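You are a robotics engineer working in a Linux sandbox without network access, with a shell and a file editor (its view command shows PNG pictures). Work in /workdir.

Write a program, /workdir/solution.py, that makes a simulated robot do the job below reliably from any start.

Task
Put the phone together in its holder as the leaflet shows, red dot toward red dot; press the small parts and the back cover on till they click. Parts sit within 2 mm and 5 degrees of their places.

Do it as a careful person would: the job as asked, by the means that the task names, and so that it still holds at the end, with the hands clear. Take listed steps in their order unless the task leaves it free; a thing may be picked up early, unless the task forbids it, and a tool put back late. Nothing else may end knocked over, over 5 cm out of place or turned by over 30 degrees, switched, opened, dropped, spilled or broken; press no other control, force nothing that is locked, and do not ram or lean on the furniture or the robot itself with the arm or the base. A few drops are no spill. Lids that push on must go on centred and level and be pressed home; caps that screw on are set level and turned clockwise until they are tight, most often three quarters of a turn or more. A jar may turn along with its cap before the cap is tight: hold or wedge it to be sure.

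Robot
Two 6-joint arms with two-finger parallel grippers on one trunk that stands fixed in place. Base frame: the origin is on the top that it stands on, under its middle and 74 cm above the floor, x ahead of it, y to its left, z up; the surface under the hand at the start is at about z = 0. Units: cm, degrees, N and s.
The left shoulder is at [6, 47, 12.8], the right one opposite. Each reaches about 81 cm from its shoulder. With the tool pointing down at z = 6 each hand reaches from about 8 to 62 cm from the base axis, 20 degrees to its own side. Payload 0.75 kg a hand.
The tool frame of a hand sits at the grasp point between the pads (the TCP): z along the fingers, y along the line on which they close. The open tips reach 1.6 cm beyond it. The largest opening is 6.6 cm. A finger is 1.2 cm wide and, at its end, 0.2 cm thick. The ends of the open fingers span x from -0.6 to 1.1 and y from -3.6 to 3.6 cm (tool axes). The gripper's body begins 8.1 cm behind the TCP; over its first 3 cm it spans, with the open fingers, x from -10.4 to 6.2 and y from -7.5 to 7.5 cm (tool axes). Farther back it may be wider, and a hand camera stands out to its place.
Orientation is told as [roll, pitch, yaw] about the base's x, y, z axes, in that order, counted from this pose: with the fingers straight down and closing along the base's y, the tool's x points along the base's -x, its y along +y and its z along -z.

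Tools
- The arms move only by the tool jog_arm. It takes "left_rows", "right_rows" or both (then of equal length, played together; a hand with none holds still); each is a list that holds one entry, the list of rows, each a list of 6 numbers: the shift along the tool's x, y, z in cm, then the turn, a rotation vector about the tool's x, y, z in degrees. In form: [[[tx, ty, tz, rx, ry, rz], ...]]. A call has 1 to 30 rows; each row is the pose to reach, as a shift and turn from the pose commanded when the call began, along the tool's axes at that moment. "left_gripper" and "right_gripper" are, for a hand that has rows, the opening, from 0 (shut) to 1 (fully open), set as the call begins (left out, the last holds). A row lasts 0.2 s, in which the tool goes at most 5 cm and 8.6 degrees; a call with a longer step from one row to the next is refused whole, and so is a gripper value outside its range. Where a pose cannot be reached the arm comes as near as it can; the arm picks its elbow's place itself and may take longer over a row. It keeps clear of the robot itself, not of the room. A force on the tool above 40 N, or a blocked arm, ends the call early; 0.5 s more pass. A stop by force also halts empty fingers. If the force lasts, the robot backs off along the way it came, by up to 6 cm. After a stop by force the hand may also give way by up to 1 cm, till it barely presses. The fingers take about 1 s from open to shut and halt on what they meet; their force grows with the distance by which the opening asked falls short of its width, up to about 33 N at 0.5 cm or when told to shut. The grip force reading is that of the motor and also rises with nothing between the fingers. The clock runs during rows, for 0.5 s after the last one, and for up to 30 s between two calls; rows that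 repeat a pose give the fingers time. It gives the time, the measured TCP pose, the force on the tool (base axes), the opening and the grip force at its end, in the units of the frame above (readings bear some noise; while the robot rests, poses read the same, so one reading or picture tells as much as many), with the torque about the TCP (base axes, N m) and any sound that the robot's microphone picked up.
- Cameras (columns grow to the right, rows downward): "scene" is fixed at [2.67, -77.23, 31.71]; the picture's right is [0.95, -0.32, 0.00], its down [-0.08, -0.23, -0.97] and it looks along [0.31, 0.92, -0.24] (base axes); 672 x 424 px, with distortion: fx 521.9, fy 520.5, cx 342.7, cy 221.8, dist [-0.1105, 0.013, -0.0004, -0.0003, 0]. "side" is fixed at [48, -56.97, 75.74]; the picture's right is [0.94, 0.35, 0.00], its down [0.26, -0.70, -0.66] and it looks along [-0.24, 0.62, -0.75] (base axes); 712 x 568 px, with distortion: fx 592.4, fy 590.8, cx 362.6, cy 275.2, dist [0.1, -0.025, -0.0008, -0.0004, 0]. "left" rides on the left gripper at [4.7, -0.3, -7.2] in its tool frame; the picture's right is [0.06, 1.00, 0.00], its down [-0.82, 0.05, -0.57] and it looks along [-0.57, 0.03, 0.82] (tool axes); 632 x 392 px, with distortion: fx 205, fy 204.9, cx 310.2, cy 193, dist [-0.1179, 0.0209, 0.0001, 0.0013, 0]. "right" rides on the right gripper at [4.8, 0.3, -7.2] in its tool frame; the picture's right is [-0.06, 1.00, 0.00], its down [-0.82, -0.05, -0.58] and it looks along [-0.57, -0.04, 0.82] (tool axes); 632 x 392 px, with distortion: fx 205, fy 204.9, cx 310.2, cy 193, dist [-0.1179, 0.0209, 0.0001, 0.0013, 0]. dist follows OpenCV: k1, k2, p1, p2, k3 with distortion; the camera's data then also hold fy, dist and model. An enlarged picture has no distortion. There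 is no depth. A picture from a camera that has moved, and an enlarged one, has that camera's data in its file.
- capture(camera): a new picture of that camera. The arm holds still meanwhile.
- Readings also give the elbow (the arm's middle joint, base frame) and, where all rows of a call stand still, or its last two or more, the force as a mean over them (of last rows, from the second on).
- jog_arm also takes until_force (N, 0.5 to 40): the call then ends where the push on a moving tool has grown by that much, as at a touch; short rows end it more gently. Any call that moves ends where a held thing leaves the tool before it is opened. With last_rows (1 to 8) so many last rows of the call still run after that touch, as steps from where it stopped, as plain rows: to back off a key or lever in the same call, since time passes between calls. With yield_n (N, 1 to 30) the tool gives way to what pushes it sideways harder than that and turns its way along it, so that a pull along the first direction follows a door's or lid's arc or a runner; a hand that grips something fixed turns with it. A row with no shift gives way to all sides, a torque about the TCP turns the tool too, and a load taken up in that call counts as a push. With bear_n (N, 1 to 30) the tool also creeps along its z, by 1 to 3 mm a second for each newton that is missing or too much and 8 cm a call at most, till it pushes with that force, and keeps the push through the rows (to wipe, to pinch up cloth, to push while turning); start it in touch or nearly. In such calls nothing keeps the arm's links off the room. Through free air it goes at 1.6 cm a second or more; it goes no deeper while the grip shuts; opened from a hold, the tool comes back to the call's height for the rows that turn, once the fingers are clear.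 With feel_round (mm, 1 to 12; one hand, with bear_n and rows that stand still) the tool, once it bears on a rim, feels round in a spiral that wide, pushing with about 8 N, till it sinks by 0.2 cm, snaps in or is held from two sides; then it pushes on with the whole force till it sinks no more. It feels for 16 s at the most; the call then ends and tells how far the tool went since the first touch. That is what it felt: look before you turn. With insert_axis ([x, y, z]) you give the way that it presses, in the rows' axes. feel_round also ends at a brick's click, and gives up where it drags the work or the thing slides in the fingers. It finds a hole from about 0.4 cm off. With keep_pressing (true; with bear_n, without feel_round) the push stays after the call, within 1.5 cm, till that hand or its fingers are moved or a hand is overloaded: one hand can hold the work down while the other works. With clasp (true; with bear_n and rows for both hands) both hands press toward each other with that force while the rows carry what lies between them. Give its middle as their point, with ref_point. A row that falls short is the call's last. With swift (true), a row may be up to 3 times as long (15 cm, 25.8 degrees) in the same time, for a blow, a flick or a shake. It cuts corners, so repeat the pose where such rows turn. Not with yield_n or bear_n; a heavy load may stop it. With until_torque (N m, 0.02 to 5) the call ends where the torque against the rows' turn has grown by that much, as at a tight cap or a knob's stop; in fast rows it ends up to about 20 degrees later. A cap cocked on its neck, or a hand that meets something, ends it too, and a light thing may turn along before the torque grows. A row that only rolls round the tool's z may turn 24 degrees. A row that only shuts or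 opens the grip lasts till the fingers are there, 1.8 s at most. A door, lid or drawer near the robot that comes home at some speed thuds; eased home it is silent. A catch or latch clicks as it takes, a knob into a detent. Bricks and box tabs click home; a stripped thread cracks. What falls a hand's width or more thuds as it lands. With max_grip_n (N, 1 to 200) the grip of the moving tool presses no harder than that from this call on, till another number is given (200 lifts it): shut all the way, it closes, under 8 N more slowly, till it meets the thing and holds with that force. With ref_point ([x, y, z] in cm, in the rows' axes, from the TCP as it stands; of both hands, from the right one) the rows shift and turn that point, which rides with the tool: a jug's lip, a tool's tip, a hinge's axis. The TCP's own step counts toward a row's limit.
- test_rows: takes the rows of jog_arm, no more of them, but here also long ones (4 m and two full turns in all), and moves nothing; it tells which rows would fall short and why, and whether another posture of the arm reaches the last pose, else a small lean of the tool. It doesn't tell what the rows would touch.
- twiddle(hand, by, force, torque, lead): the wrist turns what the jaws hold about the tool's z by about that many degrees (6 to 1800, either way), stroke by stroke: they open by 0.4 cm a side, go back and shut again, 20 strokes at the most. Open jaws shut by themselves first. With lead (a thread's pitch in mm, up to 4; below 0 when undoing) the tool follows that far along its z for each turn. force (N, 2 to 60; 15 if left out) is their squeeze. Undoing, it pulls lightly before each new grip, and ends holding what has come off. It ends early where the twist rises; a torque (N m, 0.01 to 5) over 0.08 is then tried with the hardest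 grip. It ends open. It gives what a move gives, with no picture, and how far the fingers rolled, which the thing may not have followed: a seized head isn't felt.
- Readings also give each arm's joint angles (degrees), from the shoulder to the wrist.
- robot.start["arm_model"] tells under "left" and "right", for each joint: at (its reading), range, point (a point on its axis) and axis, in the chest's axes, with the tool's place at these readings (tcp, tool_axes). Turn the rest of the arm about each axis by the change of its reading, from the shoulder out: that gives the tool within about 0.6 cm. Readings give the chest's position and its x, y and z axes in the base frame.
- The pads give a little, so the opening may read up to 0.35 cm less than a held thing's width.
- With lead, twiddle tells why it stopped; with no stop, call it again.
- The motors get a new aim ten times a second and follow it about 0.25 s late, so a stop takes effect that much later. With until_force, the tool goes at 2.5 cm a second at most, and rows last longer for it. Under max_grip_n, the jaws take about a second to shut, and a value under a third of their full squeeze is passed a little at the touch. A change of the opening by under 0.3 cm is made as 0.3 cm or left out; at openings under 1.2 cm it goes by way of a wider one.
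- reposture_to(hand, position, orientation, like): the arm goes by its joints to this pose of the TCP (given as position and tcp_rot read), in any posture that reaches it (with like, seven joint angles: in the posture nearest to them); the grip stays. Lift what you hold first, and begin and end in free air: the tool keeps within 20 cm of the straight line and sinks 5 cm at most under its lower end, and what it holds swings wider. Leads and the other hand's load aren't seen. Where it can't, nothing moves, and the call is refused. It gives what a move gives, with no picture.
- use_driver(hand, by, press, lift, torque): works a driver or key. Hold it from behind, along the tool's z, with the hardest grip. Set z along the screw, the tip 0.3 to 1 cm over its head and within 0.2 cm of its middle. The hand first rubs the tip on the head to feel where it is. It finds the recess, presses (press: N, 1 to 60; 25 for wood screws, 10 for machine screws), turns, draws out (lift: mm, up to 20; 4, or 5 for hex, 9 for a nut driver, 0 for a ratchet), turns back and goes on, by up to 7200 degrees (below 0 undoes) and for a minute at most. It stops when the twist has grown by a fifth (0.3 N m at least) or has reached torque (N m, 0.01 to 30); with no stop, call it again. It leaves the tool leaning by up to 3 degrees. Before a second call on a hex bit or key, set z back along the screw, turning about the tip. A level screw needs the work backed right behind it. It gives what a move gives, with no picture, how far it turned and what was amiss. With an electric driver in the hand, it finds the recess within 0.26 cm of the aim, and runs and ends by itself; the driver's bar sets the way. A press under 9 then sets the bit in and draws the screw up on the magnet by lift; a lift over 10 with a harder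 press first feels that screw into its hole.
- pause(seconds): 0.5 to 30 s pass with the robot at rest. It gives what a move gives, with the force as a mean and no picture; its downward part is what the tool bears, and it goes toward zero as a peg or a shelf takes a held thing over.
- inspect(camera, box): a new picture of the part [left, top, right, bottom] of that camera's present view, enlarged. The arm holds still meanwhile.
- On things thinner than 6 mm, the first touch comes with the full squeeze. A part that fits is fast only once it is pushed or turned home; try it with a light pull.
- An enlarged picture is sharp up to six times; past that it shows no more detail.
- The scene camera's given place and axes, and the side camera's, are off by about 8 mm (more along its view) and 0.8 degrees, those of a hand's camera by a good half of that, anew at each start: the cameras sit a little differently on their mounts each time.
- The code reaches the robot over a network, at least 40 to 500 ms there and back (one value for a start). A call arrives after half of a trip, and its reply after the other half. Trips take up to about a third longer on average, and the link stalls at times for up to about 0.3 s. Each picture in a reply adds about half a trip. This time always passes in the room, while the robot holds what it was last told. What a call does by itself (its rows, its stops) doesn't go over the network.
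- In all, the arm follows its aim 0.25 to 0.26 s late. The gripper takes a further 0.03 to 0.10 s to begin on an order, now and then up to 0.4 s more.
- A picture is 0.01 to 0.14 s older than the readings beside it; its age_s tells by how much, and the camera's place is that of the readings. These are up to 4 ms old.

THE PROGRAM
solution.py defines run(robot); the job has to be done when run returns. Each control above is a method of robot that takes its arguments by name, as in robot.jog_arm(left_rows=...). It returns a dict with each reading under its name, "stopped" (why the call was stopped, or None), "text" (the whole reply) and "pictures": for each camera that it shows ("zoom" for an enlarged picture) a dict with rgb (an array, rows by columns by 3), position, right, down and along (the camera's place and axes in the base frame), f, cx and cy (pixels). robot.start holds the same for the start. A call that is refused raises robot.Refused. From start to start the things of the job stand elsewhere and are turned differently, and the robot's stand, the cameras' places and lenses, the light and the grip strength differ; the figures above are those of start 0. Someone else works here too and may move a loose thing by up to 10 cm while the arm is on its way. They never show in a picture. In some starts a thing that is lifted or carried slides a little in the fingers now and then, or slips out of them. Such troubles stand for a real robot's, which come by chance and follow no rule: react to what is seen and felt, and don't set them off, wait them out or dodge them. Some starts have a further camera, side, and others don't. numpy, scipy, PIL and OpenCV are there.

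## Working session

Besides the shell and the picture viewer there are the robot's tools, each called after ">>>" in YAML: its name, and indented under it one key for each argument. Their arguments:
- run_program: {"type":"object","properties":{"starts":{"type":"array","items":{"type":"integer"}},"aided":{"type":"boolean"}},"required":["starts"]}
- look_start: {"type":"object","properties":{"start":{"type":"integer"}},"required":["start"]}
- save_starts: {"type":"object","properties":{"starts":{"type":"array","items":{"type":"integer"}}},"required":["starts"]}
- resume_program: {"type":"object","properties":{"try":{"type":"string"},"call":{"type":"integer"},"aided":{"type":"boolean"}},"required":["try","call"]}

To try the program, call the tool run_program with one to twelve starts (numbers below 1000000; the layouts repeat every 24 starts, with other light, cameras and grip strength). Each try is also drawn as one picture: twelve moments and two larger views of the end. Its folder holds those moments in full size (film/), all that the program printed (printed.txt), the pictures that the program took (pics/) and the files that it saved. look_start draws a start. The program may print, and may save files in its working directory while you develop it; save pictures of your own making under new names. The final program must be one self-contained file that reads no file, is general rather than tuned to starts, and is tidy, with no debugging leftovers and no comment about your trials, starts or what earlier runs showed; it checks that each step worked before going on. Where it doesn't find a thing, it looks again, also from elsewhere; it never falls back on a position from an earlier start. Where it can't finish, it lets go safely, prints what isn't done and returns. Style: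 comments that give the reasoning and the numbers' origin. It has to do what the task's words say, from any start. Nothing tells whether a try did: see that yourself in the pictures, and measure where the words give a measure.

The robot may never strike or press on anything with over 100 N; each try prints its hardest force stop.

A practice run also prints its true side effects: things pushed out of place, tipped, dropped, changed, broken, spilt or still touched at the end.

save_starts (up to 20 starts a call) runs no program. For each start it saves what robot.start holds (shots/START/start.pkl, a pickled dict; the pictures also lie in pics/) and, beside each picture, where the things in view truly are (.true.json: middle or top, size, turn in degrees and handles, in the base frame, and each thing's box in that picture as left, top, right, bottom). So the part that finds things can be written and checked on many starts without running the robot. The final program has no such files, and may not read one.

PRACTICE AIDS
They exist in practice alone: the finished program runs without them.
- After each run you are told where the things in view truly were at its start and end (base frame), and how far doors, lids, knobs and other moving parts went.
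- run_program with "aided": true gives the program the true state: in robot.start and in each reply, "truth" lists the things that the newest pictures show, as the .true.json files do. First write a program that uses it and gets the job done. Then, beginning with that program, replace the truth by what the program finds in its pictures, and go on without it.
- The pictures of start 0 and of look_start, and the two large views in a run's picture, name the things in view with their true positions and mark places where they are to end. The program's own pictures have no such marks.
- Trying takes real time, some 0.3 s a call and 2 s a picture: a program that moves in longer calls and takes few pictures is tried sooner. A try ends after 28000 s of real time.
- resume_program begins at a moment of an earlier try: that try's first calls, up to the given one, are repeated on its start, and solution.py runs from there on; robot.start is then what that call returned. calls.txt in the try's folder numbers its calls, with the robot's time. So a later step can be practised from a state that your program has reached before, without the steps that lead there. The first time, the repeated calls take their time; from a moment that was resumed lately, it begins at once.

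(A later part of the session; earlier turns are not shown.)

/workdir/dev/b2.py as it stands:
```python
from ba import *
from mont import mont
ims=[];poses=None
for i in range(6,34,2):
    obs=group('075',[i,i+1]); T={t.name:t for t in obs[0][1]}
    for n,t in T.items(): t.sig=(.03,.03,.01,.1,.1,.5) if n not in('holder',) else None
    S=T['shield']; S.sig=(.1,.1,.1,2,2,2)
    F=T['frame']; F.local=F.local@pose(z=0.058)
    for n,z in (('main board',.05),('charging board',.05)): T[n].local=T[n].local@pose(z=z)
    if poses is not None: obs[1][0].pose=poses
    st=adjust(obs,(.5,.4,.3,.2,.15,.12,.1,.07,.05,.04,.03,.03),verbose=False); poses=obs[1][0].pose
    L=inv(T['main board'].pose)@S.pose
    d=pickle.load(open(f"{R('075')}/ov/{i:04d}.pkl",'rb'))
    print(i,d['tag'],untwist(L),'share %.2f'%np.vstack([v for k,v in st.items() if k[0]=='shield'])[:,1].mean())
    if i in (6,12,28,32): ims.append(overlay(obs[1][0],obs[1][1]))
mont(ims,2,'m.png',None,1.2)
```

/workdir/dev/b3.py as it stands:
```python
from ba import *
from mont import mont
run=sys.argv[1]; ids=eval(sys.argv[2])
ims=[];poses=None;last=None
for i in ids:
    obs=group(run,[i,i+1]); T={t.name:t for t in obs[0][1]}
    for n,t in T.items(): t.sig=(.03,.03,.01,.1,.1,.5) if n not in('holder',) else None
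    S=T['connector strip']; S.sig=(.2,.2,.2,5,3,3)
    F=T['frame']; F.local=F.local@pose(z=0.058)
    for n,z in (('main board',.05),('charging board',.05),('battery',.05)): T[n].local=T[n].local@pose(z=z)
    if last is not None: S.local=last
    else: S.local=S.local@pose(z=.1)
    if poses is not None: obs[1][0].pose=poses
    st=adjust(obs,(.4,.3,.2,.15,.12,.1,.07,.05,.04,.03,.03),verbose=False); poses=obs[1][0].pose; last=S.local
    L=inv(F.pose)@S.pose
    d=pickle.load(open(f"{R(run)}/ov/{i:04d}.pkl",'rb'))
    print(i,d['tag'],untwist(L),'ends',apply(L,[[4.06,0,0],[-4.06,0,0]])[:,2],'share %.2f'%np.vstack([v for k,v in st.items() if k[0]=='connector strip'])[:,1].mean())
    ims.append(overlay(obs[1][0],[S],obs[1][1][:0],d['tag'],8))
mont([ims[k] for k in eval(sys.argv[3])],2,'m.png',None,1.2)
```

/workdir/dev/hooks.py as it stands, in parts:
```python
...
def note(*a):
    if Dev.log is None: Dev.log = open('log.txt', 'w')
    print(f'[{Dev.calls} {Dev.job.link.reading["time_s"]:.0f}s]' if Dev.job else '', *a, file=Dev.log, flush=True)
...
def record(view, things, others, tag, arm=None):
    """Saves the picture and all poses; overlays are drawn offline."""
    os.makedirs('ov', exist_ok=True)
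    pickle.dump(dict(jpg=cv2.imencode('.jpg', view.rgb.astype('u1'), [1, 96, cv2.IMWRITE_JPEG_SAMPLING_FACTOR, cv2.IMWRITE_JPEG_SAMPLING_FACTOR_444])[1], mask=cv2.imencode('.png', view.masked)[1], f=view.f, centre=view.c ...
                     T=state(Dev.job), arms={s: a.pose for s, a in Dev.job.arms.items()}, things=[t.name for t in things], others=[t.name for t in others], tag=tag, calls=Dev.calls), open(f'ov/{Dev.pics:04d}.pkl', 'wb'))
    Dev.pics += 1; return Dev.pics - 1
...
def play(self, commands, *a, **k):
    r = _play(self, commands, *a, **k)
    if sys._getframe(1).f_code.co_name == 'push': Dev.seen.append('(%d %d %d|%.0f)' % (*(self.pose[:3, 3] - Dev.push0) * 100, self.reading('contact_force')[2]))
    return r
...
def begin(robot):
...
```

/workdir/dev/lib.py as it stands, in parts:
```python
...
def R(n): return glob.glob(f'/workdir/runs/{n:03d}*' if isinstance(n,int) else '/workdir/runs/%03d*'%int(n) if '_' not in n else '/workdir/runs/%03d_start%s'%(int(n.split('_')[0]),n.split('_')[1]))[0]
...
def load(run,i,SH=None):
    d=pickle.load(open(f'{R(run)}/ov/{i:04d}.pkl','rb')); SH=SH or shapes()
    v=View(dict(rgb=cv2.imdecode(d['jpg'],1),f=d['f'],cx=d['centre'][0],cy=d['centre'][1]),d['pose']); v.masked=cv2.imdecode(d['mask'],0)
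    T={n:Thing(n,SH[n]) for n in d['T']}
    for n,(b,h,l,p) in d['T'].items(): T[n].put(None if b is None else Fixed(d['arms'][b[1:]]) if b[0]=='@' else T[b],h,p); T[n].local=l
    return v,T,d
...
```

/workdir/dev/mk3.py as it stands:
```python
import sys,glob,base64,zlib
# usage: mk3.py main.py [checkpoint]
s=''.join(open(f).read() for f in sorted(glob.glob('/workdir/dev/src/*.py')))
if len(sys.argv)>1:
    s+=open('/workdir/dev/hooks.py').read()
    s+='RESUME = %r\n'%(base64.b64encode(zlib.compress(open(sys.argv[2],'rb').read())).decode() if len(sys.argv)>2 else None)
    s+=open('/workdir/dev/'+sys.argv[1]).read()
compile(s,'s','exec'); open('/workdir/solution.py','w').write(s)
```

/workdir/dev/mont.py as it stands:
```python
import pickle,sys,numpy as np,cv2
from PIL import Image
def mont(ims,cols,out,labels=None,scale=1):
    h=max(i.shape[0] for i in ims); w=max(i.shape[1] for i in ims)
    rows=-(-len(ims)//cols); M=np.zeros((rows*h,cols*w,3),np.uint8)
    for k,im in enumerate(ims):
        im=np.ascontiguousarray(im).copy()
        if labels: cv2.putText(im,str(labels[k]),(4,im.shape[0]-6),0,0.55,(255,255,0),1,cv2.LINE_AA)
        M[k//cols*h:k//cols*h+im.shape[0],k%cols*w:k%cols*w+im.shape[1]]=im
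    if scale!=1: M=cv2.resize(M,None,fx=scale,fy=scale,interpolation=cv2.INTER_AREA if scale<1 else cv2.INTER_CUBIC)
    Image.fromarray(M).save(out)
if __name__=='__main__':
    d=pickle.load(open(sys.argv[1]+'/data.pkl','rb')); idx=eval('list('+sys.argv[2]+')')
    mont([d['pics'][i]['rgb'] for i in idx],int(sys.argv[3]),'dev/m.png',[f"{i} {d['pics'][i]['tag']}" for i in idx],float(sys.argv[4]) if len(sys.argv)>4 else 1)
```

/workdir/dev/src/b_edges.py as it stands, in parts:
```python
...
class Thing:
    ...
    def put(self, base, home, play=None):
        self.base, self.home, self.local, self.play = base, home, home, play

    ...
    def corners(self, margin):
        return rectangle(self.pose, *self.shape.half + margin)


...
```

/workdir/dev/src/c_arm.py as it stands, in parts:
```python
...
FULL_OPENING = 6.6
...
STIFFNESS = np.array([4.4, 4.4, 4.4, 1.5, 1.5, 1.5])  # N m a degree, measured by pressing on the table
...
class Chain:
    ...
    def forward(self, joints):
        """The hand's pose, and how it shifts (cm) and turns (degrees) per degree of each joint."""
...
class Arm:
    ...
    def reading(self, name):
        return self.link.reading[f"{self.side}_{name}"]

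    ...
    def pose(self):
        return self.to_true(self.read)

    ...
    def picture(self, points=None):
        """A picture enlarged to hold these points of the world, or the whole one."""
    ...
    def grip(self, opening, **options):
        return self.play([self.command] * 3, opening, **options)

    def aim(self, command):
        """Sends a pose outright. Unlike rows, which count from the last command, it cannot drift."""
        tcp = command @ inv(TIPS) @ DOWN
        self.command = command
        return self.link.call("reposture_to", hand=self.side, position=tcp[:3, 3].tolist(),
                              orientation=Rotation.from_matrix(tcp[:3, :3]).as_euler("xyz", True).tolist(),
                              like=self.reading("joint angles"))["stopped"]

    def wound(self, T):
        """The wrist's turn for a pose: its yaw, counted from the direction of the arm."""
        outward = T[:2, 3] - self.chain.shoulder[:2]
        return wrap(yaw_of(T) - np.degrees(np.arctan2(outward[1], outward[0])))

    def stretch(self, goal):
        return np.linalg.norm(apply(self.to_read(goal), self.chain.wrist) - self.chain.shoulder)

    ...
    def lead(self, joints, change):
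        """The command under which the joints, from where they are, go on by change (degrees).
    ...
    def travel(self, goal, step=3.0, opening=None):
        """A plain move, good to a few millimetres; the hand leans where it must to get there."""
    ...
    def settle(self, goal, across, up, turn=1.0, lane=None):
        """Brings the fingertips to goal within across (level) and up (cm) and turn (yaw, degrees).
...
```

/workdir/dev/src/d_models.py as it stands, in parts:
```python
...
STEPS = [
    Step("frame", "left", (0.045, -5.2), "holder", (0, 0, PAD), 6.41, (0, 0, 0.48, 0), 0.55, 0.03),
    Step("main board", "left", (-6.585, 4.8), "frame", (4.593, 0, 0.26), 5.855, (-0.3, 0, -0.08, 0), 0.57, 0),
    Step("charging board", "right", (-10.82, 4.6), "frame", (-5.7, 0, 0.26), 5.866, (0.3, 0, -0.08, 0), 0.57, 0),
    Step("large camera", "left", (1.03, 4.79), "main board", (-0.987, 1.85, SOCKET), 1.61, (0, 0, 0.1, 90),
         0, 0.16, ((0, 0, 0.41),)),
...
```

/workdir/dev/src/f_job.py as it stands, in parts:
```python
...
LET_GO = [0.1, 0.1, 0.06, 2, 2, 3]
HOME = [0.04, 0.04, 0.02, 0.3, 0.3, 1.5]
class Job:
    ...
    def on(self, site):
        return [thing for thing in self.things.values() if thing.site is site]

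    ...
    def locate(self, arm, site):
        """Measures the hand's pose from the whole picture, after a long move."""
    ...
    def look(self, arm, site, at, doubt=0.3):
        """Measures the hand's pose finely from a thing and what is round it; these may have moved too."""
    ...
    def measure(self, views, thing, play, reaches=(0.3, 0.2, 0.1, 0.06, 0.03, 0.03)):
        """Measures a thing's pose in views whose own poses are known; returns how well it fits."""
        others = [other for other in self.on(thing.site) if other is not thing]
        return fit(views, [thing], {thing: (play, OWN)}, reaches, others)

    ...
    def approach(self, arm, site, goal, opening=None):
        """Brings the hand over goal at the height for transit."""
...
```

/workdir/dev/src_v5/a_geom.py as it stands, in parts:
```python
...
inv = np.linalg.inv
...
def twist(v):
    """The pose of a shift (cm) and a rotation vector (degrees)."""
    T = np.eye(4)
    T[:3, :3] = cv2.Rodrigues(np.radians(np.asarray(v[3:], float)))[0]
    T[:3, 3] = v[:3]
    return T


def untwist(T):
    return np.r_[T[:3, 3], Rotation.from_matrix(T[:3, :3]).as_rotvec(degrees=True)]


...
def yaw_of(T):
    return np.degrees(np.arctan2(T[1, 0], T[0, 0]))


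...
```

```bash
cd /workdir/runs; grep -h -E "push|checkpoint.*press|heard" 052_start0/log.txt 054_start0/log.txt 058_start0/log.txt 063_start0/log.txt 065_start0/log.txt 069_start0/log.txt 072_start0/log.txt 073_start0/log.txt| grep -v "\['heard', 'pictures'\]" | cut -c1-420; grep -h "  f " 067_start0/log.txt 068_start0/log.txt
```

```text
[387 606s] == checkpoint 387 press large camera cpu 5
[404 646s]    REPLY jog_arm None ['heard: snap']
[405 647s]      push True from [30.97  5.37  3.09] (-2 8 -23|3) (-3 9 -25|6) (-4 8 -28|10) (-3 3 -38|16) (-4 9 -26|0)
[493 805s] == checkpoint 493 press small camera cpu 6
[509 842s]    REPLY jog_arm None ['heard: snap']
[510 843s]      push True from [30.88  3.28  3.04] (-3 10 -20|5) (-2 10 -22|6) (-3 12 -25|9) (-1 9 -33|14) (1 7 -30|0)
[604 980s] == checkpoint 604 press shield cpu 2
[615 998s]    REPLY jog_arm None ['heard: snap']
[616 999s]      push True from [27.62  4.45  2.85] (0 0 -18|5) (-2 -5 -19|8) (-3 -5 -22|10) (-5 -6 -25|13) (-5 -2 -32|17) (-12 -12 -7|-1)
[693 1134s] == checkpoint 693 press vibration motor cpu 3
[708 1169s]    REPLY jog_arm None ['heard: snap']
[709 1171s]      push True from [30.32 14.83  3.2 ] (-6 -9 -22|6) (-3 -6 -25|10) (-7 -12 -26|12) (-7 -10 -29|13) (-1 -14 -5|0)
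[784 1310s] == checkpoint 784 press loudspeaker cpu 4
[799 1342s]    REPLY jog_arm None ['heard: snap']
[800 1344s]      push True from [27.33 14.69  3.18] (-5 -6 -17|4) (-4 -3 -23|11) (-6 -6 -25|10) (-4 1 -29|13) (0 -13 -22|-1)
[990 1623s] == checkpoint 990 press connector strip cpu 1
[1016 1661s]      push False from [29.31  6.27  2.9 ] (-2 -8 -16|4) (-2 -8 -17|9) (-2 -6 -19|14) (-2 -6 -19|13) (-2 -7 -20|17) (-2 -7 -21|22) (-4 -6 -20|26) (-4 -5 -20|25) (-4 -5 -21|31) (-4 -4 -21|36) (-1 -4 -15|2)
[1020 1666s] == checkpoint 1020 press connector strip cpu 2
[1051 1714s]      push False from [29.17 14.35  3.05] (-1 0 -14|9) (-2 0 -14|8) (-3 -1 -16|10) (-4 0 -17|15) (-4 0 -17|19) (-4 0 -17|18) (-5 0 -18|25) (-5 0 -18|26) (-6 0 -19|28) (-6 0 -19|30) (-4 -7 -10|-1)
[1151 1880s] == checkpoint 1151 press back cover cpu 5
[1170 1920s]    REPLY jog_arm None ['heard: snap, pop']
[1171 1921s]    REPLY jog_arm None ['heard: pop']
[1171 1921s]      push True from [28.95  9.29  3.36] (-3 -6 -13|4) (-3 -6 -15|8) (-3 -6 -17|14) (-3 -7 -17|14) (-4 -8 -18|16) (-4 -8 -19|19) (-3 -5 -27|21) (-5 -3 -8|0)
[1172 1923s]    REPLY jog_arm None ['heard: snap']
[1034 1667s] == checkpoint 1034 press connector strip cpu 2
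[1066 1726s]      push False from [29.34  6.16  2.96] (-2 -2 -23|9) (-2 -4 -23|7) (-2 -3 -24|11) (-2 -3 -25|13) (-2 -3 -25|16) (-2 -2 -26|20) (-1 -3 -27|22) (-1 -3 -28|25) (-1 -4 -28|29) (-1 -2 -28|33) (-2 -3 -3|-1)
[1070 1732s] == checkpoint 1070 press connector strip cpu 2
[1098 1774s]      push False from [29.06 14.38  3.2 ] (-7 -13 -24|6) (-6 -12 -27|11) (-7 -12 -27|10) (-7 -12 -28|14) (-8 -12 -29|17) (-7 -9 -31|22) (-6 -8 -31|26) (-6 -6 -32|29) (-6 -6 -33|30) (-6 -7 -33|34) (-7 -14 -21|-0)
[1088 1768s]      push False from [29.21 10.25  3.01] (3 4 -9|6) (1 0 -14|8) (0 0 -15|11) (3 0 -18|14) (3 0 -18|18) (3 0 -19|22) (3 0 -19|21) (3 0 -20|24) (3 2 -21|32) (3 2 -21|33) (-9 -11 -6|1)
[1119 1822s]      push False from [29.23  6.09  2.91] (-2 -7 -20|5) (-2 -7 -21|11) (-2 -6 -21|11) (-1 -7 -22|16) (-1 -6 -23|18) (0 -6 -23|21) (0 -4 -24|25) (0 -5 -24|26) (0 -5 -25|32) (0 -6 -25|27) (0 -6 -19|1)
[1151 1870s]      push False from [29.06 14.33  3.16] (-3 -12 -22|7) (-3 -12 -23|10) (-4 -13 -23|13) (-4 -13 -24|14) (-4 -13 -25|17) (-4 -13 -26|20) (-5 -13 -26|21) (-5 -13 -27|28) (-5 -10 -28|28) (-5 -10 -28|31) (0 -9 -17|-1)
[1187 1929s]      push False from [29.22  8.28  2.91] (2 -1 -9|5) (2 -4 -9|7) (1 -6 -10|10) (1 -6 -11|15) (1 -6 -12|18) (1 -6 -12|19) (1 -5 -13|25) (0 -5 -13|26) (0 -5 -14|26) (0 -5 -14|32) (0 -1 -8|3)
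[1224 1987s]      push False from [29.1  12.28  3.1 ] (0 -4 -18|6) (-1 -7 -20|7) (-1 -7 -22|11) (-2 -6 -23|13) (-2 -6 -24|16) (-2 -6 -24|19) (-2 -6 -24|23) (-2 -6 -24|22) (-2 -5 -25|28) (-2 -6 -25|30) (-7 -13 -12|-1)
[911 1509s]      push False from [29.15 10.37  2.99] (2 1 -9|6) (-1 -4 -13|7) (-2 -4 -14|10) (-2 -4 -15|14) (-1 -3 -15|19) (-1 -4 -16|22) (-1 -3 -17|24) (-1 -4 -17|24) (-1 -4 -17|24) (-2 -4 -18|32) (0 -3 -10|3)
[1070 1725s]      push False from [29.31  6.71  2.91] (2 3 -9|3) (-1 -6 -9|2) (-2 -9 -11|5) (-1 -7 -15|7) (-1 -8 -15|8) (-1 -7 -17|10) (-1 -8 -18|16) (-1 -8 -19|20) (-2 -8 -20|26) (-1 -6 -20|35) (-1 -5 -21|36) (-1 -6 -21|36) (-5 -9 -10|2) (51 137 659|-2)
[1032 1686s]      push False from [29.23 10.35  2.96] (-4 -5 -7|5) (-5 -5 -12|9) (-1 -6 -11|14) (-1 -6 -11|14) (-1 -6 -12|18) (-1 -5 -13|22) (0 -4 -13|25) (0 -4 -14|26) (0 -4 -15|32) (0 -4 -15|35) (-3 -2 -6|2)
[1068 1734s]      push False from [29.28  6.77  2.85] (0 -1 -2|5) (-1 0 -8|10) (-1 0 -9|12) (-1 -1 -9|15) (-1 -1 -10|18) (-1 -1 -11|20) (-1 0 -12|27) (-1 0 -12|25) (-1 -1 -13|32) (-1 0 -13|37) (-3 -7 11|-1)
[1101 1788s]      push False from [29.07 13.86  3.11] (0 -4 -17|5) (0 -3 -19|11) (-1 -5 -19|9) (-1 -5 -21|13) (-1 -5 -20|15) (-2 -5 -21|19) (-4 -5 -25|21) (-4 -5 -25|22) (-5 -4 -26|29) (-5 -5 -26|30) (-4 -4 -16|2)
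[1100 1790s]   f 1 [-0.88  0.26  0.79] [1.0, 2.8, 3.4] None
[1101 1791s]   f 2 [-0.85  0.25  0.72] [2.3, 5.7, 5.7] None
[1102 1793s]   f 3 [-0.86  0.25  0.71] [2.9, 4.3, 7.9] None
[1103 1794s]   f 4 [-0.86  0.25  0.71] [0.6, 1.6, 6.5] None
[1107 1797s]   f 6 [-0.84  0.24  0.71] [0.5, 1.0, 7.9] None
[1108 1798s]   f 8 [-0.84  0.24  0.7 ] [1.4, 5.1, 10.7] None
[1109 1800s]   f 11 [-0.84  0.24  0.7 ] [1.0, 2.8, 12.5] None
[1110 1801s]   f 15 [-0.84  0.24  0.69] [2.2, 4.1, 16.8] None
[1114 1804s]   f 20 [-0.84  0.24  0.68] [0.1, 2.1, 20.1] None
[1115 1806s]   f 25 [-0.84  0.24  0.67] [-0.5, -0.2, 23.5] None
[1116 1807s]   f 30 [-0.87  0.24  0.66] [1.6, 3.4, 32.6] None
[1117 1808s]   f 35 [-0.86  0.23  0.65] [-4.7, -6.5, 32.2] None
[1121 1811s]   f 38 [-0.86  0.23  0.64] [-2.7, -3.4, 36.5] None
[1147 1857s]   f 1 [-0.96 -1.3   0.62] [2.3, 5.0, 7.7] None
[1148 1858s]   f 2 [-0.96 -1.3   0.62] [0.2, -0.3, 4.8] None
[1149 1859s]   f 3 [-0.89 -1.35  0.63] [-1.6, -3.3, 4.2] None
[1150 1861s]   f 4 [-0.89 -1.35  0.62] [1.0, 2.6, 6.8] None
[1154 1864s]   f 6 [-0.89 -1.35  0.61] [-1.4, -4.2, 6.5] None
[1155 1865s]   f 8 [-0.89 -1.36  0.6 ] [-2.1, -4.5, 8.2] None
[1156 1866s]   f 11 [-0.89 -1.36  0.59] [-2.4, -3.2, 12.2] None
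[1157 1868s]   f 15 [-0.88 -1.36  0.58] [-0.6, 0.6, 15.5] None
[1161 1871s]   f 20 [-0.88 -1.35  0.57] [2.3, 6.1, 22.5] None
[1162 1872s]   f 25 [-0.88 -1.35  0.56] [-0.9, -0.3, 24.8] None
[1163 1874s]   f 30 [-0.88 -1.36  0.55] [0.2, 4.0, 31.0] None
[1164 1875s]   f 35 [-0.87 -1.36  0.54] [-3.6, -5.4, 31.0] None
[1168 1878s]   f 38 [-0.88 -1.37  0.53] [1.4, 4.8, 38.5] None
[1110 1810s]   f 0.5 [-0.84  0.27  0.74] [-2.6, -4.4, 2.4] None
[1111 1811s]   f 1 [-0.93  0.3   0.68] [1.5, 4.8, 5.5] None
[1115 1814s]   f 2 [-0.94  0.31  0.68] [3.0, 5.4, 6.8] None
[1116 1815s]   f 4 [-0.94  0.32  0.67] [3.1, 6.4, 7.8] None
[1120 1818s]   f 8 [-0.87  0.29  0.67] [0.2, 0.5, 9.5] None
[1121 1820s]   f 15 [-0.87  0.29  0.65] [2.0, 3.8, 17.4] None
[1125 1823s]   f 25 [-0.88  0.29  0.65] [0.7, 2.8, 26.4] None
[1126 1824s]   f 35 [-0.88  0.29  0.63] [1.0, 3.8, 35.2] None
[1153 1867s]   f 0.5 [3.33 0.21 0.9 ] [0.3, -1.2, 1.0] None
[1154 1869s]   f 1 [3.34 0.2  0.76] [0.8, 2.0, 0.5] None
[1158 1872s]   f 2 [3.41 0.13 0.75] [-2.9, -6.6, 2.6] None
[1159 1873s]   f 4 [3.38 0.13 0.72] [0.3, 0.8, 4.7] None
[1163 1876s]   f 8 [3.4  0.14 0.71] [-1.3, -2.7, 6.0] None
[1164 1878s]   f 15 [3.42 0.15 0.68] [2.1, 3.4, 17.5] None
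[1168 1881s]   f 25 [3.42 0.17 0.67] [-2.5, -3.7, 22.7] None
[1169 1882s]   f 35 [3.43 0.17 0.66] [-2.6, -4.9, 29.4] None
[1194 1917s]   f 0.5 [1.31 0.09 0.8 ] [-3.6, -4.9, 0.0] None
[1195 1918s]   f 1 [1.24 0.16 0.81] [-1.6, -1.3, 1.8] None
[1199 1922s]   f 2 [1.3  0.15 0.76] [-1.3, -1.9, 3.1] None
[1200 1923s]   f 4 [1.28 0.17 0.71] [1.4, 4.3, 9.5] None
[1204 1926s]   f 8 [1.26 0.14 0.69] [0.9, 2.9, 12.4] None
[1205 1928s]   f 15 [1.27 0.13 0.68] [-0.6, -3.6, 15.9] None
[1209 1931s]   f 25 [1.27 0.14 0.66] [2.2, 5.6, 28.5] None
[1210 1932s]   f 35 [1.28 0.14 0.65] [0.1, 0.7, 34.2] None
```

```bash
cd /workdir/dev; grep -h shot ../runs/068_start0/log.txt | head -40 | cut -c1-60 | awk 'NR%2==1'; python3 b3.py 068 "range(8,20,2)" "(0,1,2,3,4,5)"
```

```text
[1108 1808s] shot free 8 [29.22 10.25  2.97] [0.3, 1.9, 1.1]
[1113 1812s] shot f1 10 [29.21 10.29  2.84] [2.2, 5.9, 5.7]
[1118 1817s] shot f4 12 [29.21 10.28  2.83] [2.3, 6.6, 8.6]
[1123 1821s] shot f15 14 [29.19 10.22  2.8 ] [1.6, 3.1, 17.3
[1128 1826s] shot f35 16 [29.2  10.23  2.78] [0.7, 1.7, 34.2
[1133 1834s] shot after 18 [29.25 10.21  4.73] [3.0, 2.9, -0
[1151 1865s] shot free 22 [29.27  6.04  2.98] [-0.5, -1.0, 0
[1156 1870s] shot f1 24 [29.25  6.02  2.79] [0.6, 1.0, 2.5]
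[1161 1874s] shot f4 26 [29.2   5.97  2.75] [1.3, 0.7, 5.4]
[1166 1879s] shot f15 28 [29.22  5.94  2.72] [1.9, 2.4, 16.8
[1171 1883s] shot f35 30 [29.23  5.93  2.68] [-3.2, -5.3, 30
[1176 1891s] shot after 32 [29.41  6.25  4.76] [3.4, 6.5, 0.
[1192 1915s] shot free 36 [29.15  8.13  2.99] [-1.7, -3.7, 0
[1197 1920s] shot f1 38 [29.16  8.12  2.89] [0.5, -0.4, 2.4]
[1202 1924s] shot f4 40 [29.17  8.08  2.8 ] [2.1, 4.9, 8.7]
[1207 1929s] shot f15 42 [29.13  8.08  2.77] [-1.3, -3.3, 15
[1212 1933s] shot f35 44 [29.13  8.07  2.73] [-0.3, 0.3, 34.
[1217 1941s] shot after 46 [29.19  8.37  4.95] [2.9, 7.7, 0.
8 free [-1.086  0.234  0.746  3.117 -0.238  0.36 ] ends [0.763 0.728] share 0.90
10 f1 [-1.12   0.223  0.649  2.628 -0.233  0.019] ends [0.665 0.632] share 0.88
12 f4 [-1.121  0.219  0.648  2.623 -0.165  0.08 ] ends [0.66  0.636] share 0.88
14 f15 [-1.058  0.21   0.649  2.542 -0.173  0.157] ends [0.662 0.637] share 0.87
16 f35 [-1.056  0.211  0.65   2.287 -0.144  0.133] ends [0.66  0.639] share 0.88
18 after [-1.018  0.234  0.782  0.022 -0.003 -0.424] ends [0.782 0.782] share 0.91
```

```bash
cd /workdir/dev; cat > t8.py <<'E'
from lib import *
from mont import mont
ims=[]
for f in sorted(glob.glob(R('066')+'/ov/*.pkl')):
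    d=pickle.load(open(f,'rb'))
    if d['tag']=='close':
        im=cv2.imdecode(d['jpg'],1); im=(255*(im/255)**.6).astype('u1'); cv2.putText(im,f[-8:-4],(14,14),0,.5,(255,255,0)); ims.append(im)
print(len(ims))
mont([ims[i] for i in (1,2,3,4,6,8,9,10,11,13) if i<len(ims)],3,'m.png',None,1.0)
E
python3 t8.py
```

```text
13
```

View /workdir/dev/m.png

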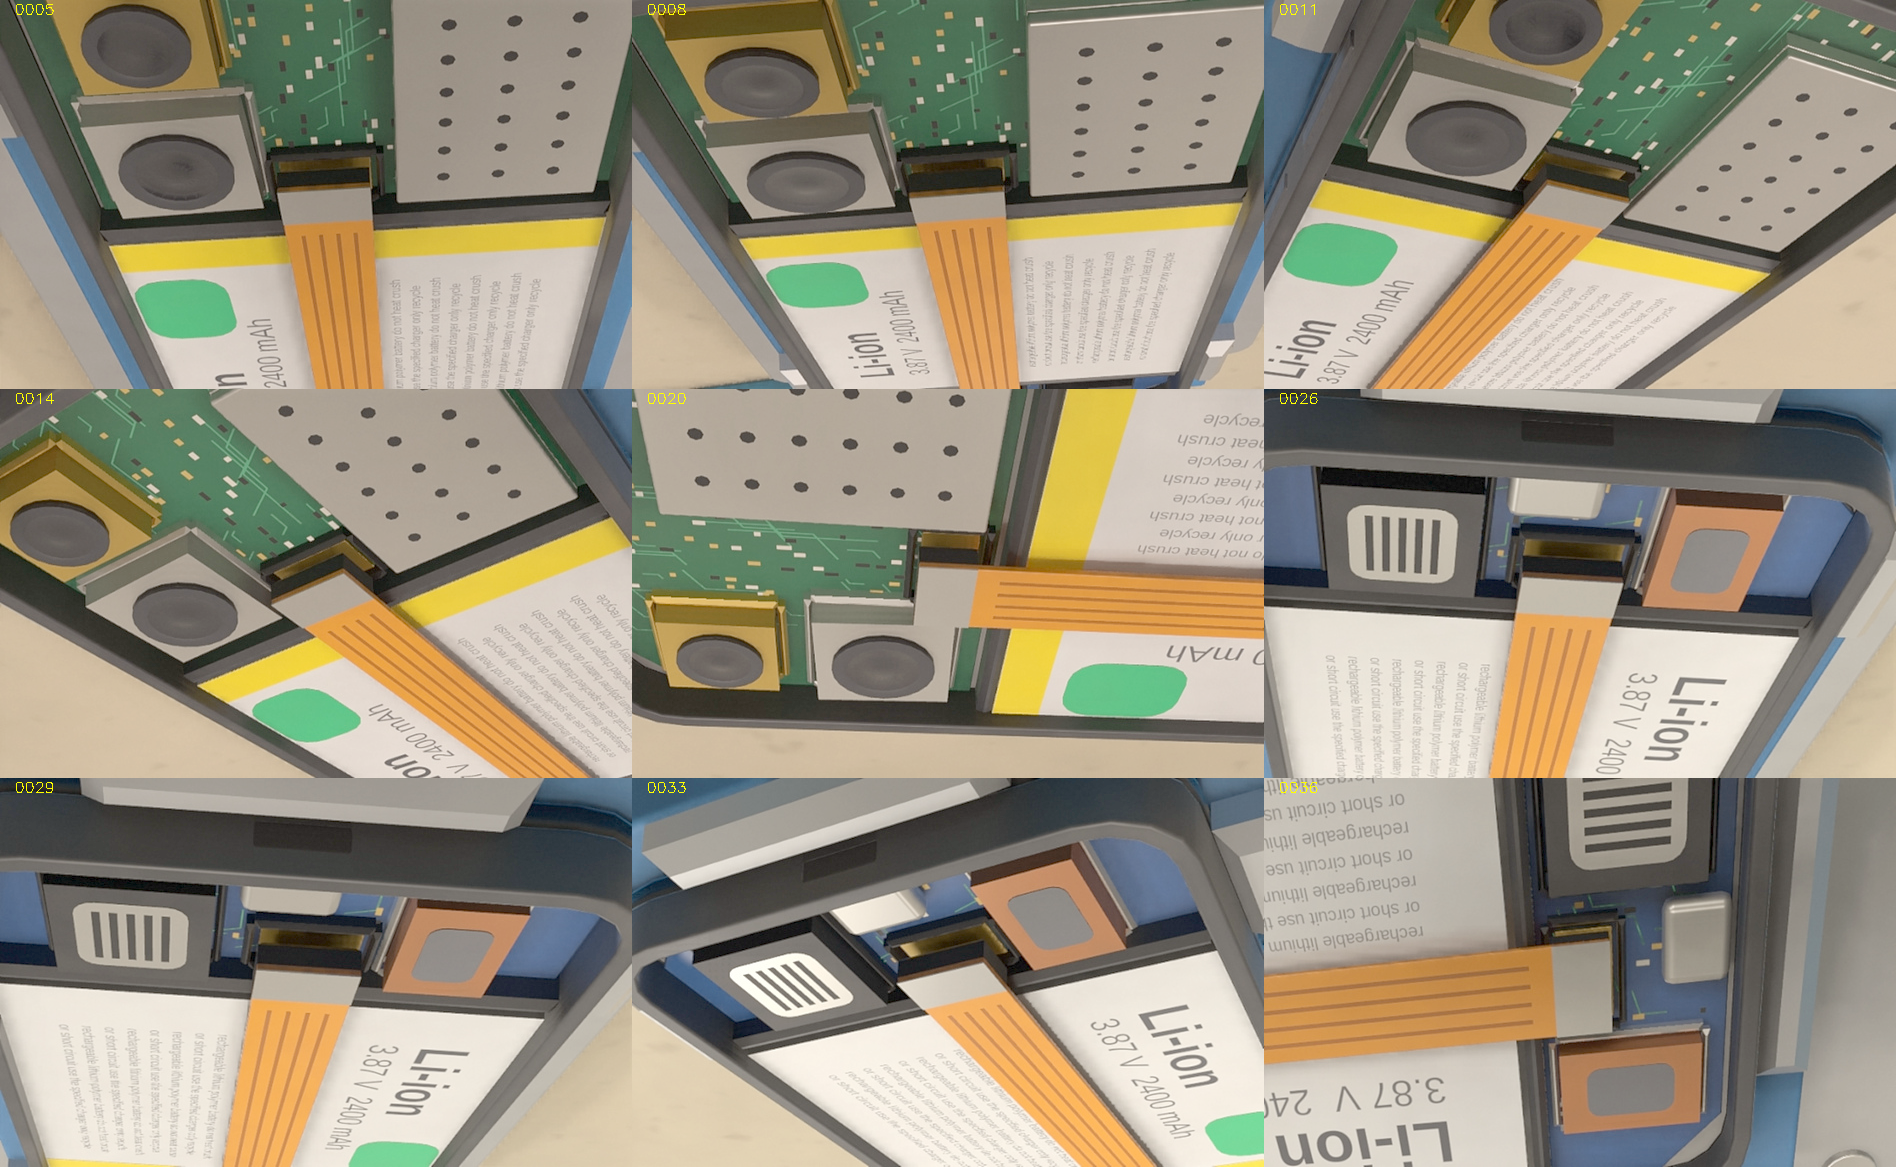

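```bash
cd /workdir/runs; grep -hE "REPLY|mode|measure" 072_start0/log.txt | grep -v "\['heard', 'pictures'\]" | cut -c1-400; tail -5 072_start0/calls.txt; grep -hE "measure conn" 063_start0/log.txt 065_start0/log.txt 069_start0/log.txt 070_start0/log.txt 071_start0/log.txt 073_start0/log.txt | cut -c1-200
```

```text
[1069 1724s]    REPLY jog_arm stopped in row 2 (right hand): the force on the tool passed its limit at 41 N (the readings are from after the stop); the commanded pose is now the measured one ['stops so far: 1, the hardest at 41 N', 'stopped in row 2 (right hand): the force on the tool passed its limit at 41 N (the readings are from after the stop); the commanded pose is now the measured one']
[1070 1725s]    REPLY jog_arm None ['stops so far: 1, the hardest at 41 N']
[1071 1726s]    REPLY reposture_to None ['stops so far: 1, the hardest at 41 N']
[1072 1728s]    REPLY jog_arm None ['stops so far: 1, the hardest at 41 N']
[1073 1731s]    REPLY jog_arm None ['stops so far: 1, the hardest at 41 N']
[1074 1732s]    REPLY pause None ['stops so far: 1, the hardest at 41 N']
[1075 1732s]   measure connector strip in frame 3 share 1.00 off [ 0.01  0.01  0.01  0.06  0.5  -0.12] local [-1.08  0.31  0.75]
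[1076 1734s]    REPLY jog_arm None ['stops so far: 1, the hardest at 41 N']
[1077 1735s]    REPLY reposture_to None ['stops so far: 1, the hardest at 41 N']
[1078 1736s]    REPLY pause None ['stops so far: 1, the hardest at 41 N']
[1080 1738s]    REPLY jog_arm None ['stops so far: 1, the hardest at 41 N']
[1081 1739s]    REPLY pause None ['stops so far: 1, the hardest at 41 N']
[1083 1744s]    REPLY jog_arm None ['stops so far: 1, the hardest at 41 N']
[1084 1745s]    REPLY reposture_to None ['stops so far: 1, the hardest at 41 N']
[1085 1746s]    REPLY reposture_to None ['stops so far: 1, the hardest at 41 N']
[1086 1750s]    REPLY pause None ['stops so far: 1, the hardest at 41 N']
[1087 1750s]    REPLY reposture_to None ['stops so far: 1, the hardest at 41 N']
[1088 1754s]    REPLY pause None ['stops so far: 1, the hardest at 41 N']
[1089 1758s]    REPLY pause None ['stops so far: 1, the hardest at 41 N']
[1090 1762s]    REPLY pause None ['stops so far: 1, the hardest at 41 N']
[1091 1762s]    REPLY reposture_to None ['stops so far: 1, the hardest at 41 N']
[1092 1766s]    REPLY pause None ['stops so far: 1, the hardest at 41 N']
[1093 1773s]    REPLY jog_arm None ['stops so far: 1, the hardest at 41 N']
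[1093 1773s]   mode bear 3.6 [2.18 0.52 0.62] [-6.8, -15.0, 30.7] None
[1094 1774s]    REPLY reposture_to None ['stops so far: 1, the hardest at 41 N']
[1095 1776s]    REPLY jog_arm None ['stops so far: 1, the hardest at 41 N']
[1096 1778s]    REPLY jog_arm None ['stops so far: 1, the hardest at 41 N']
[1097 1780s]    REPLY pause None ['stops so far: 1, the hardest at 41 N']
[1098 1780s]   measure connector strip in frame 7 share 0.99 off [0.03 0.   0.   0.07 0.5  0.15] local [-1.06  0.3   0.74]
[1099 1782s]    REPLY jog_arm None ['stops so far: 1, the hardest at 41 N']
[1100 1782s]    REPLY reposture_to None ['stops so far: 1, the hardest at 41 N']
[1101 1784s]    REPLY pause None ['stops so far: 1, the hardest at 41 N']
[1103 1786s]    REPLY jog_arm None ['stops so far: 1, the hardest at 41 N']
[1104 1787s]    REPLY pause None ['stops so far: 1, the hardest at 41 N']
[1106 1792s]    REPLY jog_arm None ['stops so far: 1, the hardest at 41 N']
[1107 1793s]    REPLY reposture_to None ['stops so far: 1, the hardest at 41 N']
[1108 1796s]    REPLY pause None ['stops so far: 1, the hardest at 41 N']
[1109 1797s]    REPLY reposture_to None ['stops so far: 1, the hardest at 41 N']
[1110 1798s]    REPLY reposture_to None ['stops so far: 1, the hardest at 41 N']
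[1111 1816s]    REPLY jog_arm None ['the right tool went since the first touch: [-0.04, 0.0, -0.05]', 'stops so far: 1, the hardest at 41 N']
[1111 1816s]   mode feel 3.6 [2.42 0.39 0.68] [-0.9, -3.9, 6.5] None
[1112 1817s]    REPLY reposture_to None ['stops so far: 1, the hardest at 41 N']
[1113 1819s]    REPLY jog_arm None ['stops so far: 1, the hardest at 41 N']
[1114 1821s]    REPLY jog_arm None ['stops so far: 1, the hardest at 41 N']
[1115 1822s]    REPLY pause None ['stops so far: 1, the hardest at 41 N']
[1116 1822s]   measure connector strip in frame 11 share 0.98 off [ 0.03  0.01  0.    0.1   0.5  -0.75] local [-1.07  0.3   0.74]
[1117 1824s]    REPLY jog_arm None ['stops so far: 1, the hardest at 41 N']
[1118 1825s]    REPLY reposture_to None ['stops so far: 1, the hardest at 41 N']
[1119 1826s]    REPLY pause None ['stops so far: 1, the hardest at 41 N']
[1121 1828s]    REPLY jog_arm None ['stops so far: 1, the hardest at 41 N']
[1122 1830s]    REPLY pause None ['stops so far: 1, the hardest at 41 N']
[1124 1834s]    REPLY jog_arm None ['stops so far: 1, the hardest at 41 N']
[1125 1835s]    REPLY reposture_to None ['stops so far: 1, the hardest at 41 N']
[1126 1839s]    REPLY pause None ['stops so far: 1, the hardest at 41 N']
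[1127 1840s]    REPLY reposture_to None ['stops so far: 1, the hardest at 41 N']
[1128 1841s]    REPLY reposture_to None ['stops so far: 1, the hardest at 41 N']
[1129 1845s]    REPLY pause None ['stops so far: 1, the hardest at 41 N']
[1130 1862s]    REPLY jog_arm None ['the right tool went since the first touch: [-0.01, -0.09, 0.01]', 'stops so far: 1, the hardest at 41 N']
[1130 1862s]   mode feel 0 [-1.18  0.35  0.7 ] [-1.9, -4.2, 6.4] None
[1131 1863s]    REPLY reposture_to None ['stops so far: 1, the hardest at 41 N']
[1132 1865s]    REPLY jog_arm None ['stops so far: 1, the hardest at 41 N']
[1133 1868s]    REPLY jog_arm None ['stops so far: 1, the hardest at 41 N']
[1134 1870s]    REPLY pause None ['stops so far: 1, the hardest at 41 N']
[1135 1870s]   measure connector strip in frame 15 share 0.98 off [ 0.05 -0.02  0.01  0.08  0.65 -0.61] local [-1.04  0.27  0.75]
1131 1863.3 s reposture_to
1132 1865.4 s jog_arm
1133 1868.4 s jog_arm
1134 1869.7 s pause
1135 1869.9 s inspect
[916 1513s]   measure connector strip in right 2 share 1.00 off [ 0.  -0.  -0.  -0.   0.  -0.1] local [5.2 2.2 1.4]
[946 1570s]   measure connector strip in hand 6 share 0.85 off [-0.01 -0.    0.    0.03  0.2  -0.18] local [-0.33 -0.02 -0.35]
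[954 1581s]   measure connector strip in hand 8 share 0.84 off [ 0.    0.   -0.    0.03  0.29 -0.26] local [-0.34 -0.02 -0.35]
[958 1585s]   measure connector strip in hand 10 share 0.84 off [ 0.01  0.   -0.    0.04  0.25 -0.33] local [-0.34 -0.02 -0.35]
[964 1596s]   measure connector strip in hand 12 share 0.87 off [-0.01  0.    0.    0.02  0.95 -0.36] local [-0.32 -0.02 -0.36]
[1026 1658s]   measure connector strip in hand 14 share 0.83 off [ 0.01 -0.   -0.    0.03  0.36 -0.47] local [-0.34 -0.02 -0.35]
[1027 1658s]   measure connector strip in hand 16 share 0.85 off [ 0.01 -0.   -0.    0.03  0.18 -0.48] local [-0.34 -0.02 -0.35]
[1034 1667s]   measure connector strip in frame 20 share 1.00 off [ 0.   -0.03  0.01  0.07  0.59  0.13] local [-1.09  0.27  0.75]
[1070 1732s]   measure connector strip in frame 24 share 0.98 off [-0.   -0.    0.01 -0.01  0.47 -0.37] local [-1.09  0.29  0.75]
[1102 1779s]   measure connector strip in frame 28 share 1.00 off [-0.   -0.   -0.    0.02  0.54 -0.3 ] local [-1.1   0.29  0.74]
[1092 1773s]   measure connector strip in frame 2 share 0.98 off [ 0.05 -0.05  0.01  0.15  0.64 -0.41] local [-1.05  0.24  0.75]
[1123 1827s]   measure connector strip in frame 6 share 0.99 off [-0.01 -0.05  0.01  0.02  0.47 -1.14] local [-1.1   0.24  0.75]
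[1155 1875s]   measure connector strip in frame 10 share 1.00 off [ 0.   -0.01 -0.01 -0.03  0.35 -1.36] local [-1.09  0.28  0.73]
[1191 1935s]   measure connector strip in frame 14 share 0.98 off [ 0.04 -0.05  0.    0.1   0.59 -1.29] local [-1.05  0.25  0.74]
[1228 1992s]   measure connector strip in frame 18 share 0.99 off [ 0.06 -0.02  0.   -0.04  0.71 -0.52] local [-1.04  0.27  0.74]
[811 1358s]   measure connector strip in right 2 share 1.00 off [ 0.01 -0.01  0.    0.    0.   -0.13] local [5.21 2.19 1.4 ]
[844 1406s]   measure connector strip in hand 6 share 1.00 off [-0.   -0.    0.    0.09  0.01 -0.02] local [-0.38 -0.02 -0.29]
[852 1417s]   measure connector strip in hand 8 share 0.99 off [ 0.02 -0.    0.    0.09 -0.14 -0.02] local [-0.39 -0.01 -0.29]
[857 1422s]   measure connector strip in hand 10 share 0.99 off [ 0.01 -0.    0.    0.1  -0.11 -0.04] local [-0.39 -0.01 -0.29]
[870 1447s]   measure connector strip in hand 12 share 1.00 off [ 0.01 -0.    0.    0.1  -0.12 -0.06] local [-0.39 -0.02 -0.29]
[874 1455s]   measure connector strip in hand 14 share 0.99 off [ 0.01  0.    0.    0.1  -0.11 -0.09] local [-0.39 -0.02 -0.29]
[875 1455s]   measure connector strip in hand 16 share 0.98 off [ 0.01  0.    0.    0.09 -0.09 -0.1 ] local [-0.39 -0.02 -0.29]
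[882 1464s]   measure connector strip in frame 20 share 1.00 off [-0.   -0.01  0.03  0.17  0.4   0.19] local [-1.1   0.29  0.77]
[915 1514s]   measure connector strip in frame 23 share 0.99 off [ 0.04 -0.09  0.02  0.32  0.47 -0.64] local [-1.06  0.21  0.76]
[1062 1707s]   measure connector strip in frame 3 share 0.99 off [-0.01 -0.03  0.01 -0.01  0.51  0.07] local [-1.11  0.27  0.75]
[1080 1736s]   measure connector strip in frame 7 share 0.99 off [ 0.04 -0.02  0.    0.08  0.55 -1.32] local [-1.05  0.27  0.74]
[1053 1696s]   measure connector strip in frame 3 share 1.00 off [ 0.01  0.05  0.    0.1   0.52 -2.47] local [-1.08  0.34  0.74]
[1079 1736s]   measure connector strip in frame 7 share 0.98 off [-0.11  0.03  0.02 -0.03  0.44 -0.67] local [-1.2   0.33  0.76]
[1099 1765s]   measure connector strip in frame 11 share 1.00 off [-0.09  0.03  0.01  0.01  1.17 -0.71] local [-1.18  0.32  0.75]
[1128 1812s]   measure connector strip in frame 15 share 0.29 off [-0.06  0.02  0.02  0.11  1.96 -0.35] local [-1.16  0.31  0.76]
[1155 1866s]   measure connector strip in frame 19 share 0.36 off [-0.01  0.02  0.03 -0.1   3.09 -0.34] local [-1.11  0.31  0.77]
[917 1516s]   measure connector strip in right 2 share 1.00 off [-0.01 -0.01 -0.    0.    0.   -0.18] local [5.19 2.19 1.4 ]
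[944 1563s]   measure connector strip in hand 6 share 0.58 off [ 0.02  0.01  0.01 -0.   -0.51  0.08] local [ 0.2  -0.03 -0.32]
[953 1577s]   measure connector strip in hand 8 share 0.56 off [ 0.03  0.01  0.    0.   -0.03 -0.03] local [ 0.19 -0.03 -0.32]
[958 1582s]   measure connector strip in hand 10 share 0.57 off [ 0.    0.01  0.    0.01 -0.55  0.04] local [ 0.22 -0.03 -0.32]
[969 1611s]   measure connector strip in hand 12 share 0.58 off [-0.    0.01  0.    0.01 -0.44  0.05] local [ 0.22 -0.03 -0.32]
[979 1620s]   measure connector strip in hand 14 share 0.57 off [-0.01  0.01  0.   -0.   -0.05 -0.04] local [ 0.23 -0.03 -0.32]
[994 1636s]   measure connector strip in hand 16 share 0.56 off [-0.01  0.01  0.    0.   -0.2  -0.04] local [ 0.23 -0.04 -0.32]
[1001 1644s]   measure connector strip in frame 20 share 0.98 off [ 0.04 -0.02  0.02 -0.04 -0.54  0.01] local [-1.1   0.3   0.76]
[1036 1691s]   measure connector strip in frame 23 share 0.99 off [-0.02  0.01  0.01 -0.07 -0.62 -0.12] local [-1.04  0.27  0.75]
[1072 1739s]   measure connector strip in frame 27 share 0.98 off [ 0.01  0.03  0.01 -0.09 -0.51 -1.09] local [-1.07  0.25  0.75]
[1105 1793s]   measure connector strip in frame 31 share 1.00 off [ 0.02  0.03 -0.    0.07 -0.48  0.  ] local [-1.08  0.25  0.74]
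```

```bash
cd /workdir/dev; python3 b3.py 068 "range(36,48,2)" "(0,1,2,3,4,5)";  python3 b3.py 068 "range(22,34,2)" "(0,1,2,3,4,5)"; python3 b3.py 075 "[]" "()" 2>/dev/null; python3 b2.py
```

```text
36 free [-1.033  0.286  0.782  0.14  -0.024 -1.968] ends [0.783 0.78 ] share 0.81
38 f1 [-1.092  0.282  0.723  0.049 -0.511 -1.274] ends [0.759 0.687] share 0.79
40 f4 [-1.04   0.252  0.666  0.167 -0.163 -0.956] ends [0.678 0.655] share 0.81
42 f15 [-1.026  0.244  0.667  0.118 -0.123 -0.908] ends [0.676 0.658] share 0.80
44 f35 [-1.021  0.244  0.664  0.154 -0.084 -0.882] ends [0.67  0.659] share 0.78
46 after [-1.026  0.241  0.783  0.121 -0.014 -1.343] ends [0.784 0.782] share 0.92
22 free [-0.984  0.232  0.755  2.96  -0.047 -0.519] ends [0.757 0.752] share 0.91
24 f1 [-0.984  0.274  0.937  2.336  3.385 -1.529] ends [0.695 1.179] share 0.86
26 f4 [-1.009  0.299  0.879  1.27   2.915 -2.715] ends [0.671 1.088] share 0.88
28 f15 [-0.992  0.285  0.838  2.943  2.422 -2.259] ends [0.663 1.014] share 0.84
30 f35 [-0.979  0.29   0.785  2.999  1.923 -1.864] ends [0.645 0.924] share 0.86
32 after [-1.036  0.289  0.782  0.051 -0.01  -1.962] ends [0.782 0.781] share 0.89
6 free [-0.291 -1.587  0.359  0.1   -0.323 -0.162] share 0.93
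8 free [-0.277 -1.591  0.354  0.247 -0.41  -0.042] share 0.88
10 f1.0 [-0.278 -1.593  0.35   0.777 -0.614  0.025] share 0.82
12 f2.5 [-0.264 -1.593  0.345  0.726 -0.387 -0.045] share 0.82
14 f4.0 [-0.25  -1.6    0.34   0.701 -0.385  0.126] share 0.83
16 f5.5 [-0.277 -1.59   0.327  0.565 -0.185 -0.001] share 0.80
18 f7.0 [-0.232 -1.614  0.333  0.284 -0.029  0.601] share 0.72
20 f8.5 [-0.255 -1.604  0.32   0.196  0.182  0.459] share 0.73
22 f10.0 [-0.238 -1.617  0.316  0.448 -0.162  0.634] share 0.76
24 f11.5 [-0.234 -1.619  0.309  0.501 -0.226  0.807] share 0.77
26 f13.0 [-0.225 -1.629  0.303  0.506 -0.224  0.948] share 0.76
28 f14.5 [-0.233 -1.602  0.29   0.74  -0.146  0.583] share 0.73
30 f16.0 [-0.284 -1.6    0.235  0.043 -0.07   1.075] share 0.75
32 after [-0.315 -1.614  0.251 -0.241  0.064  0.249] share 0.95
```

```bash
cd /workdir/dev; cat > r2.py <<'E'
def run(robot):
    job=begin(robot); h=job.holder; F=job.things['frame'].pose; part=job.things['connector strip']; step=STEPS[9]
    b,a=job.arms['right'],job.arms['left']
    part.put(job.things['frame'],pose(-1.09,0.29,0.73),HOME)
    job.approach(a,h,part.pose@pose(4.06,0,3,0),FULL_OPENING)
    def shots(tag):
        note('shot',tag,record(a.picture(part.corners(0.6)),job.on(h),[],tag),a.pose[:3,3],a.reading('contact_force'))
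    for x,lean,yaw,opening in ((4.06,0,0,0),(4.06,-1,0,0),(4.06,1,0,0),(0.8,0,90,6.4),(0,0,0,0)):
        hand=min((pose(x,0,0.038,yaw+f) for f in (0,180)),key=lambda T:abs(a.wound(part.pose@T)))@twist([0,0,0,0,lean,0])
        note('hand',hand[:3,3],a.stretch(part.pose@hand),yaw_of(hand))
        a.travel(pose(z=3)@part.pose@hand,2); a.aim(a.command); job.locate(a,h); a.travel(pose(z=1.2)@part.pose@hand,1); job.look(a,h,part)
        goal=part.pose@hand; a.grip(opening,max_grip_n=15); a.settle(pose(z=0.5)@goal,0.1,0.15); job.look(a,h,part,0.1); a.settle(pose(z=0.1)@goal,0.04,0.06,lane=0.05)
        shots('free'); joints=a.joints; share=-np.degrees(a.chain.forward(joints)[1][2])/100/STIFFNESS
        for f in (0.5,1,2,3,4,5.5,7,10,14,18,24,30,34):
            st=a.play([a.chain.forward(a.lead(joints,f*share))[0]]*4)
            note('  f',f,untwist(inv(F)@a.pose@pose(yaw=-yaw_of(hand))).round(3),a.reading('contact_force'),st)
            if f in (1,3,7,24): shots('f%.1f'%f)
            if st or job.link.clicks: break
        a.play([a.chain.forward(a.lead(joints,s*f*share))[0] for s in (0.6,0.3,0)])
        a.travel(pose(z=2)@goal,0.7); a.grip(FULL_OPENING); job.measure([job.look(a,h,part)],part,LET_GO)
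        if job.link.clicks: break
E
python3 mk3.py r2.py ../runs/063_start0/cp_1034.pkl
```

```text
(no output)
```

>>> resume_program:
  try: "063_start0"
  call: 1034

```text
start 0: the program ran to its end; ended at 1986 s after 232 calls; force stops 0; side effects: none; picture: runs/077_start0/film.png
truly, at the start (base frame, cm): phone frame middle [28.1, 29.3, 1.8], turned -79.0 degrees; main board middle [36.6, 37.7, 1.5], turned -79.0 degrees; charging board middle [33.8, -10.2, 1.6], turned -84.0 degrees; phone battery middle [25.6, -30.5, 1.6], turned -84.0 degrees; large camera middle [38.1, 30.3, 1.6], turned -79.0 degrees; small camera middle [39.1, 24.8, 1.6], turned -79.0 degrees; loudspeaker middle [32.0, -15.8, 1.6], turned -84.0 degrees; vibration motor middle [36.8, -15.3, 1.6], turned -84.0 degrees; board shield middle [37.8, -25.9, 1.4], turned -84.0 degrees; connector strip middle [33.0, -26.3, 1.3], turned -84.0 degrees; back cover middle [24.2, -16.8, 1.5], turned -84.0 degrees; blue parts board middle [30.3, -21.4, 0.7], turned -84.0 degrees; blue parts board middle [33.2, 30.4, 0.7], turned -79.0 degrees; leaflet middle [62.0, 4.0, 13.3], turned -87.0 degrees
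truly, at the end (base frame, cm): phone frame middle [28.9, 8.5, 2.4], turned -90.0 degrees; main board middle [28.9, 4.0, 2.4], turned -90.0 degrees; charging board middle [28.9, 14.2, 2.4], turned -90.0 degrees; phone battery middle [28.9, 9.6, 2.5], turned -90.0 degrees; large camera middle [30.7, 5.0, 2.6], turned -88.0 degrees; small camera middle [30.7, 3.1, 2.6], turned -90.0 degrees; loudspeaker middle [27.5, 14.2, 2.5], turned -90.0 degrees; vibration motor middle [30.5, 14.2, 2.5], turned -90.0 degrees; board shield middle [27.3, 4.3, 2.5], turned -90.0 degrees; connector strip middle [29.2, 9.7, 2.7], turned -93.0 degrees; back cover middle [24.1, -16.8, 1.5], turned -85.0 degrees; blue parts board middle [33.2, 30.4, 0.7], turned -79.0 degrees; blue parts board middle [30.2, -21.5, 0.7], turned -85.0 degrees; leaflet middle [62.0, 4.0, 13.3], turned -87.0 degrees
```

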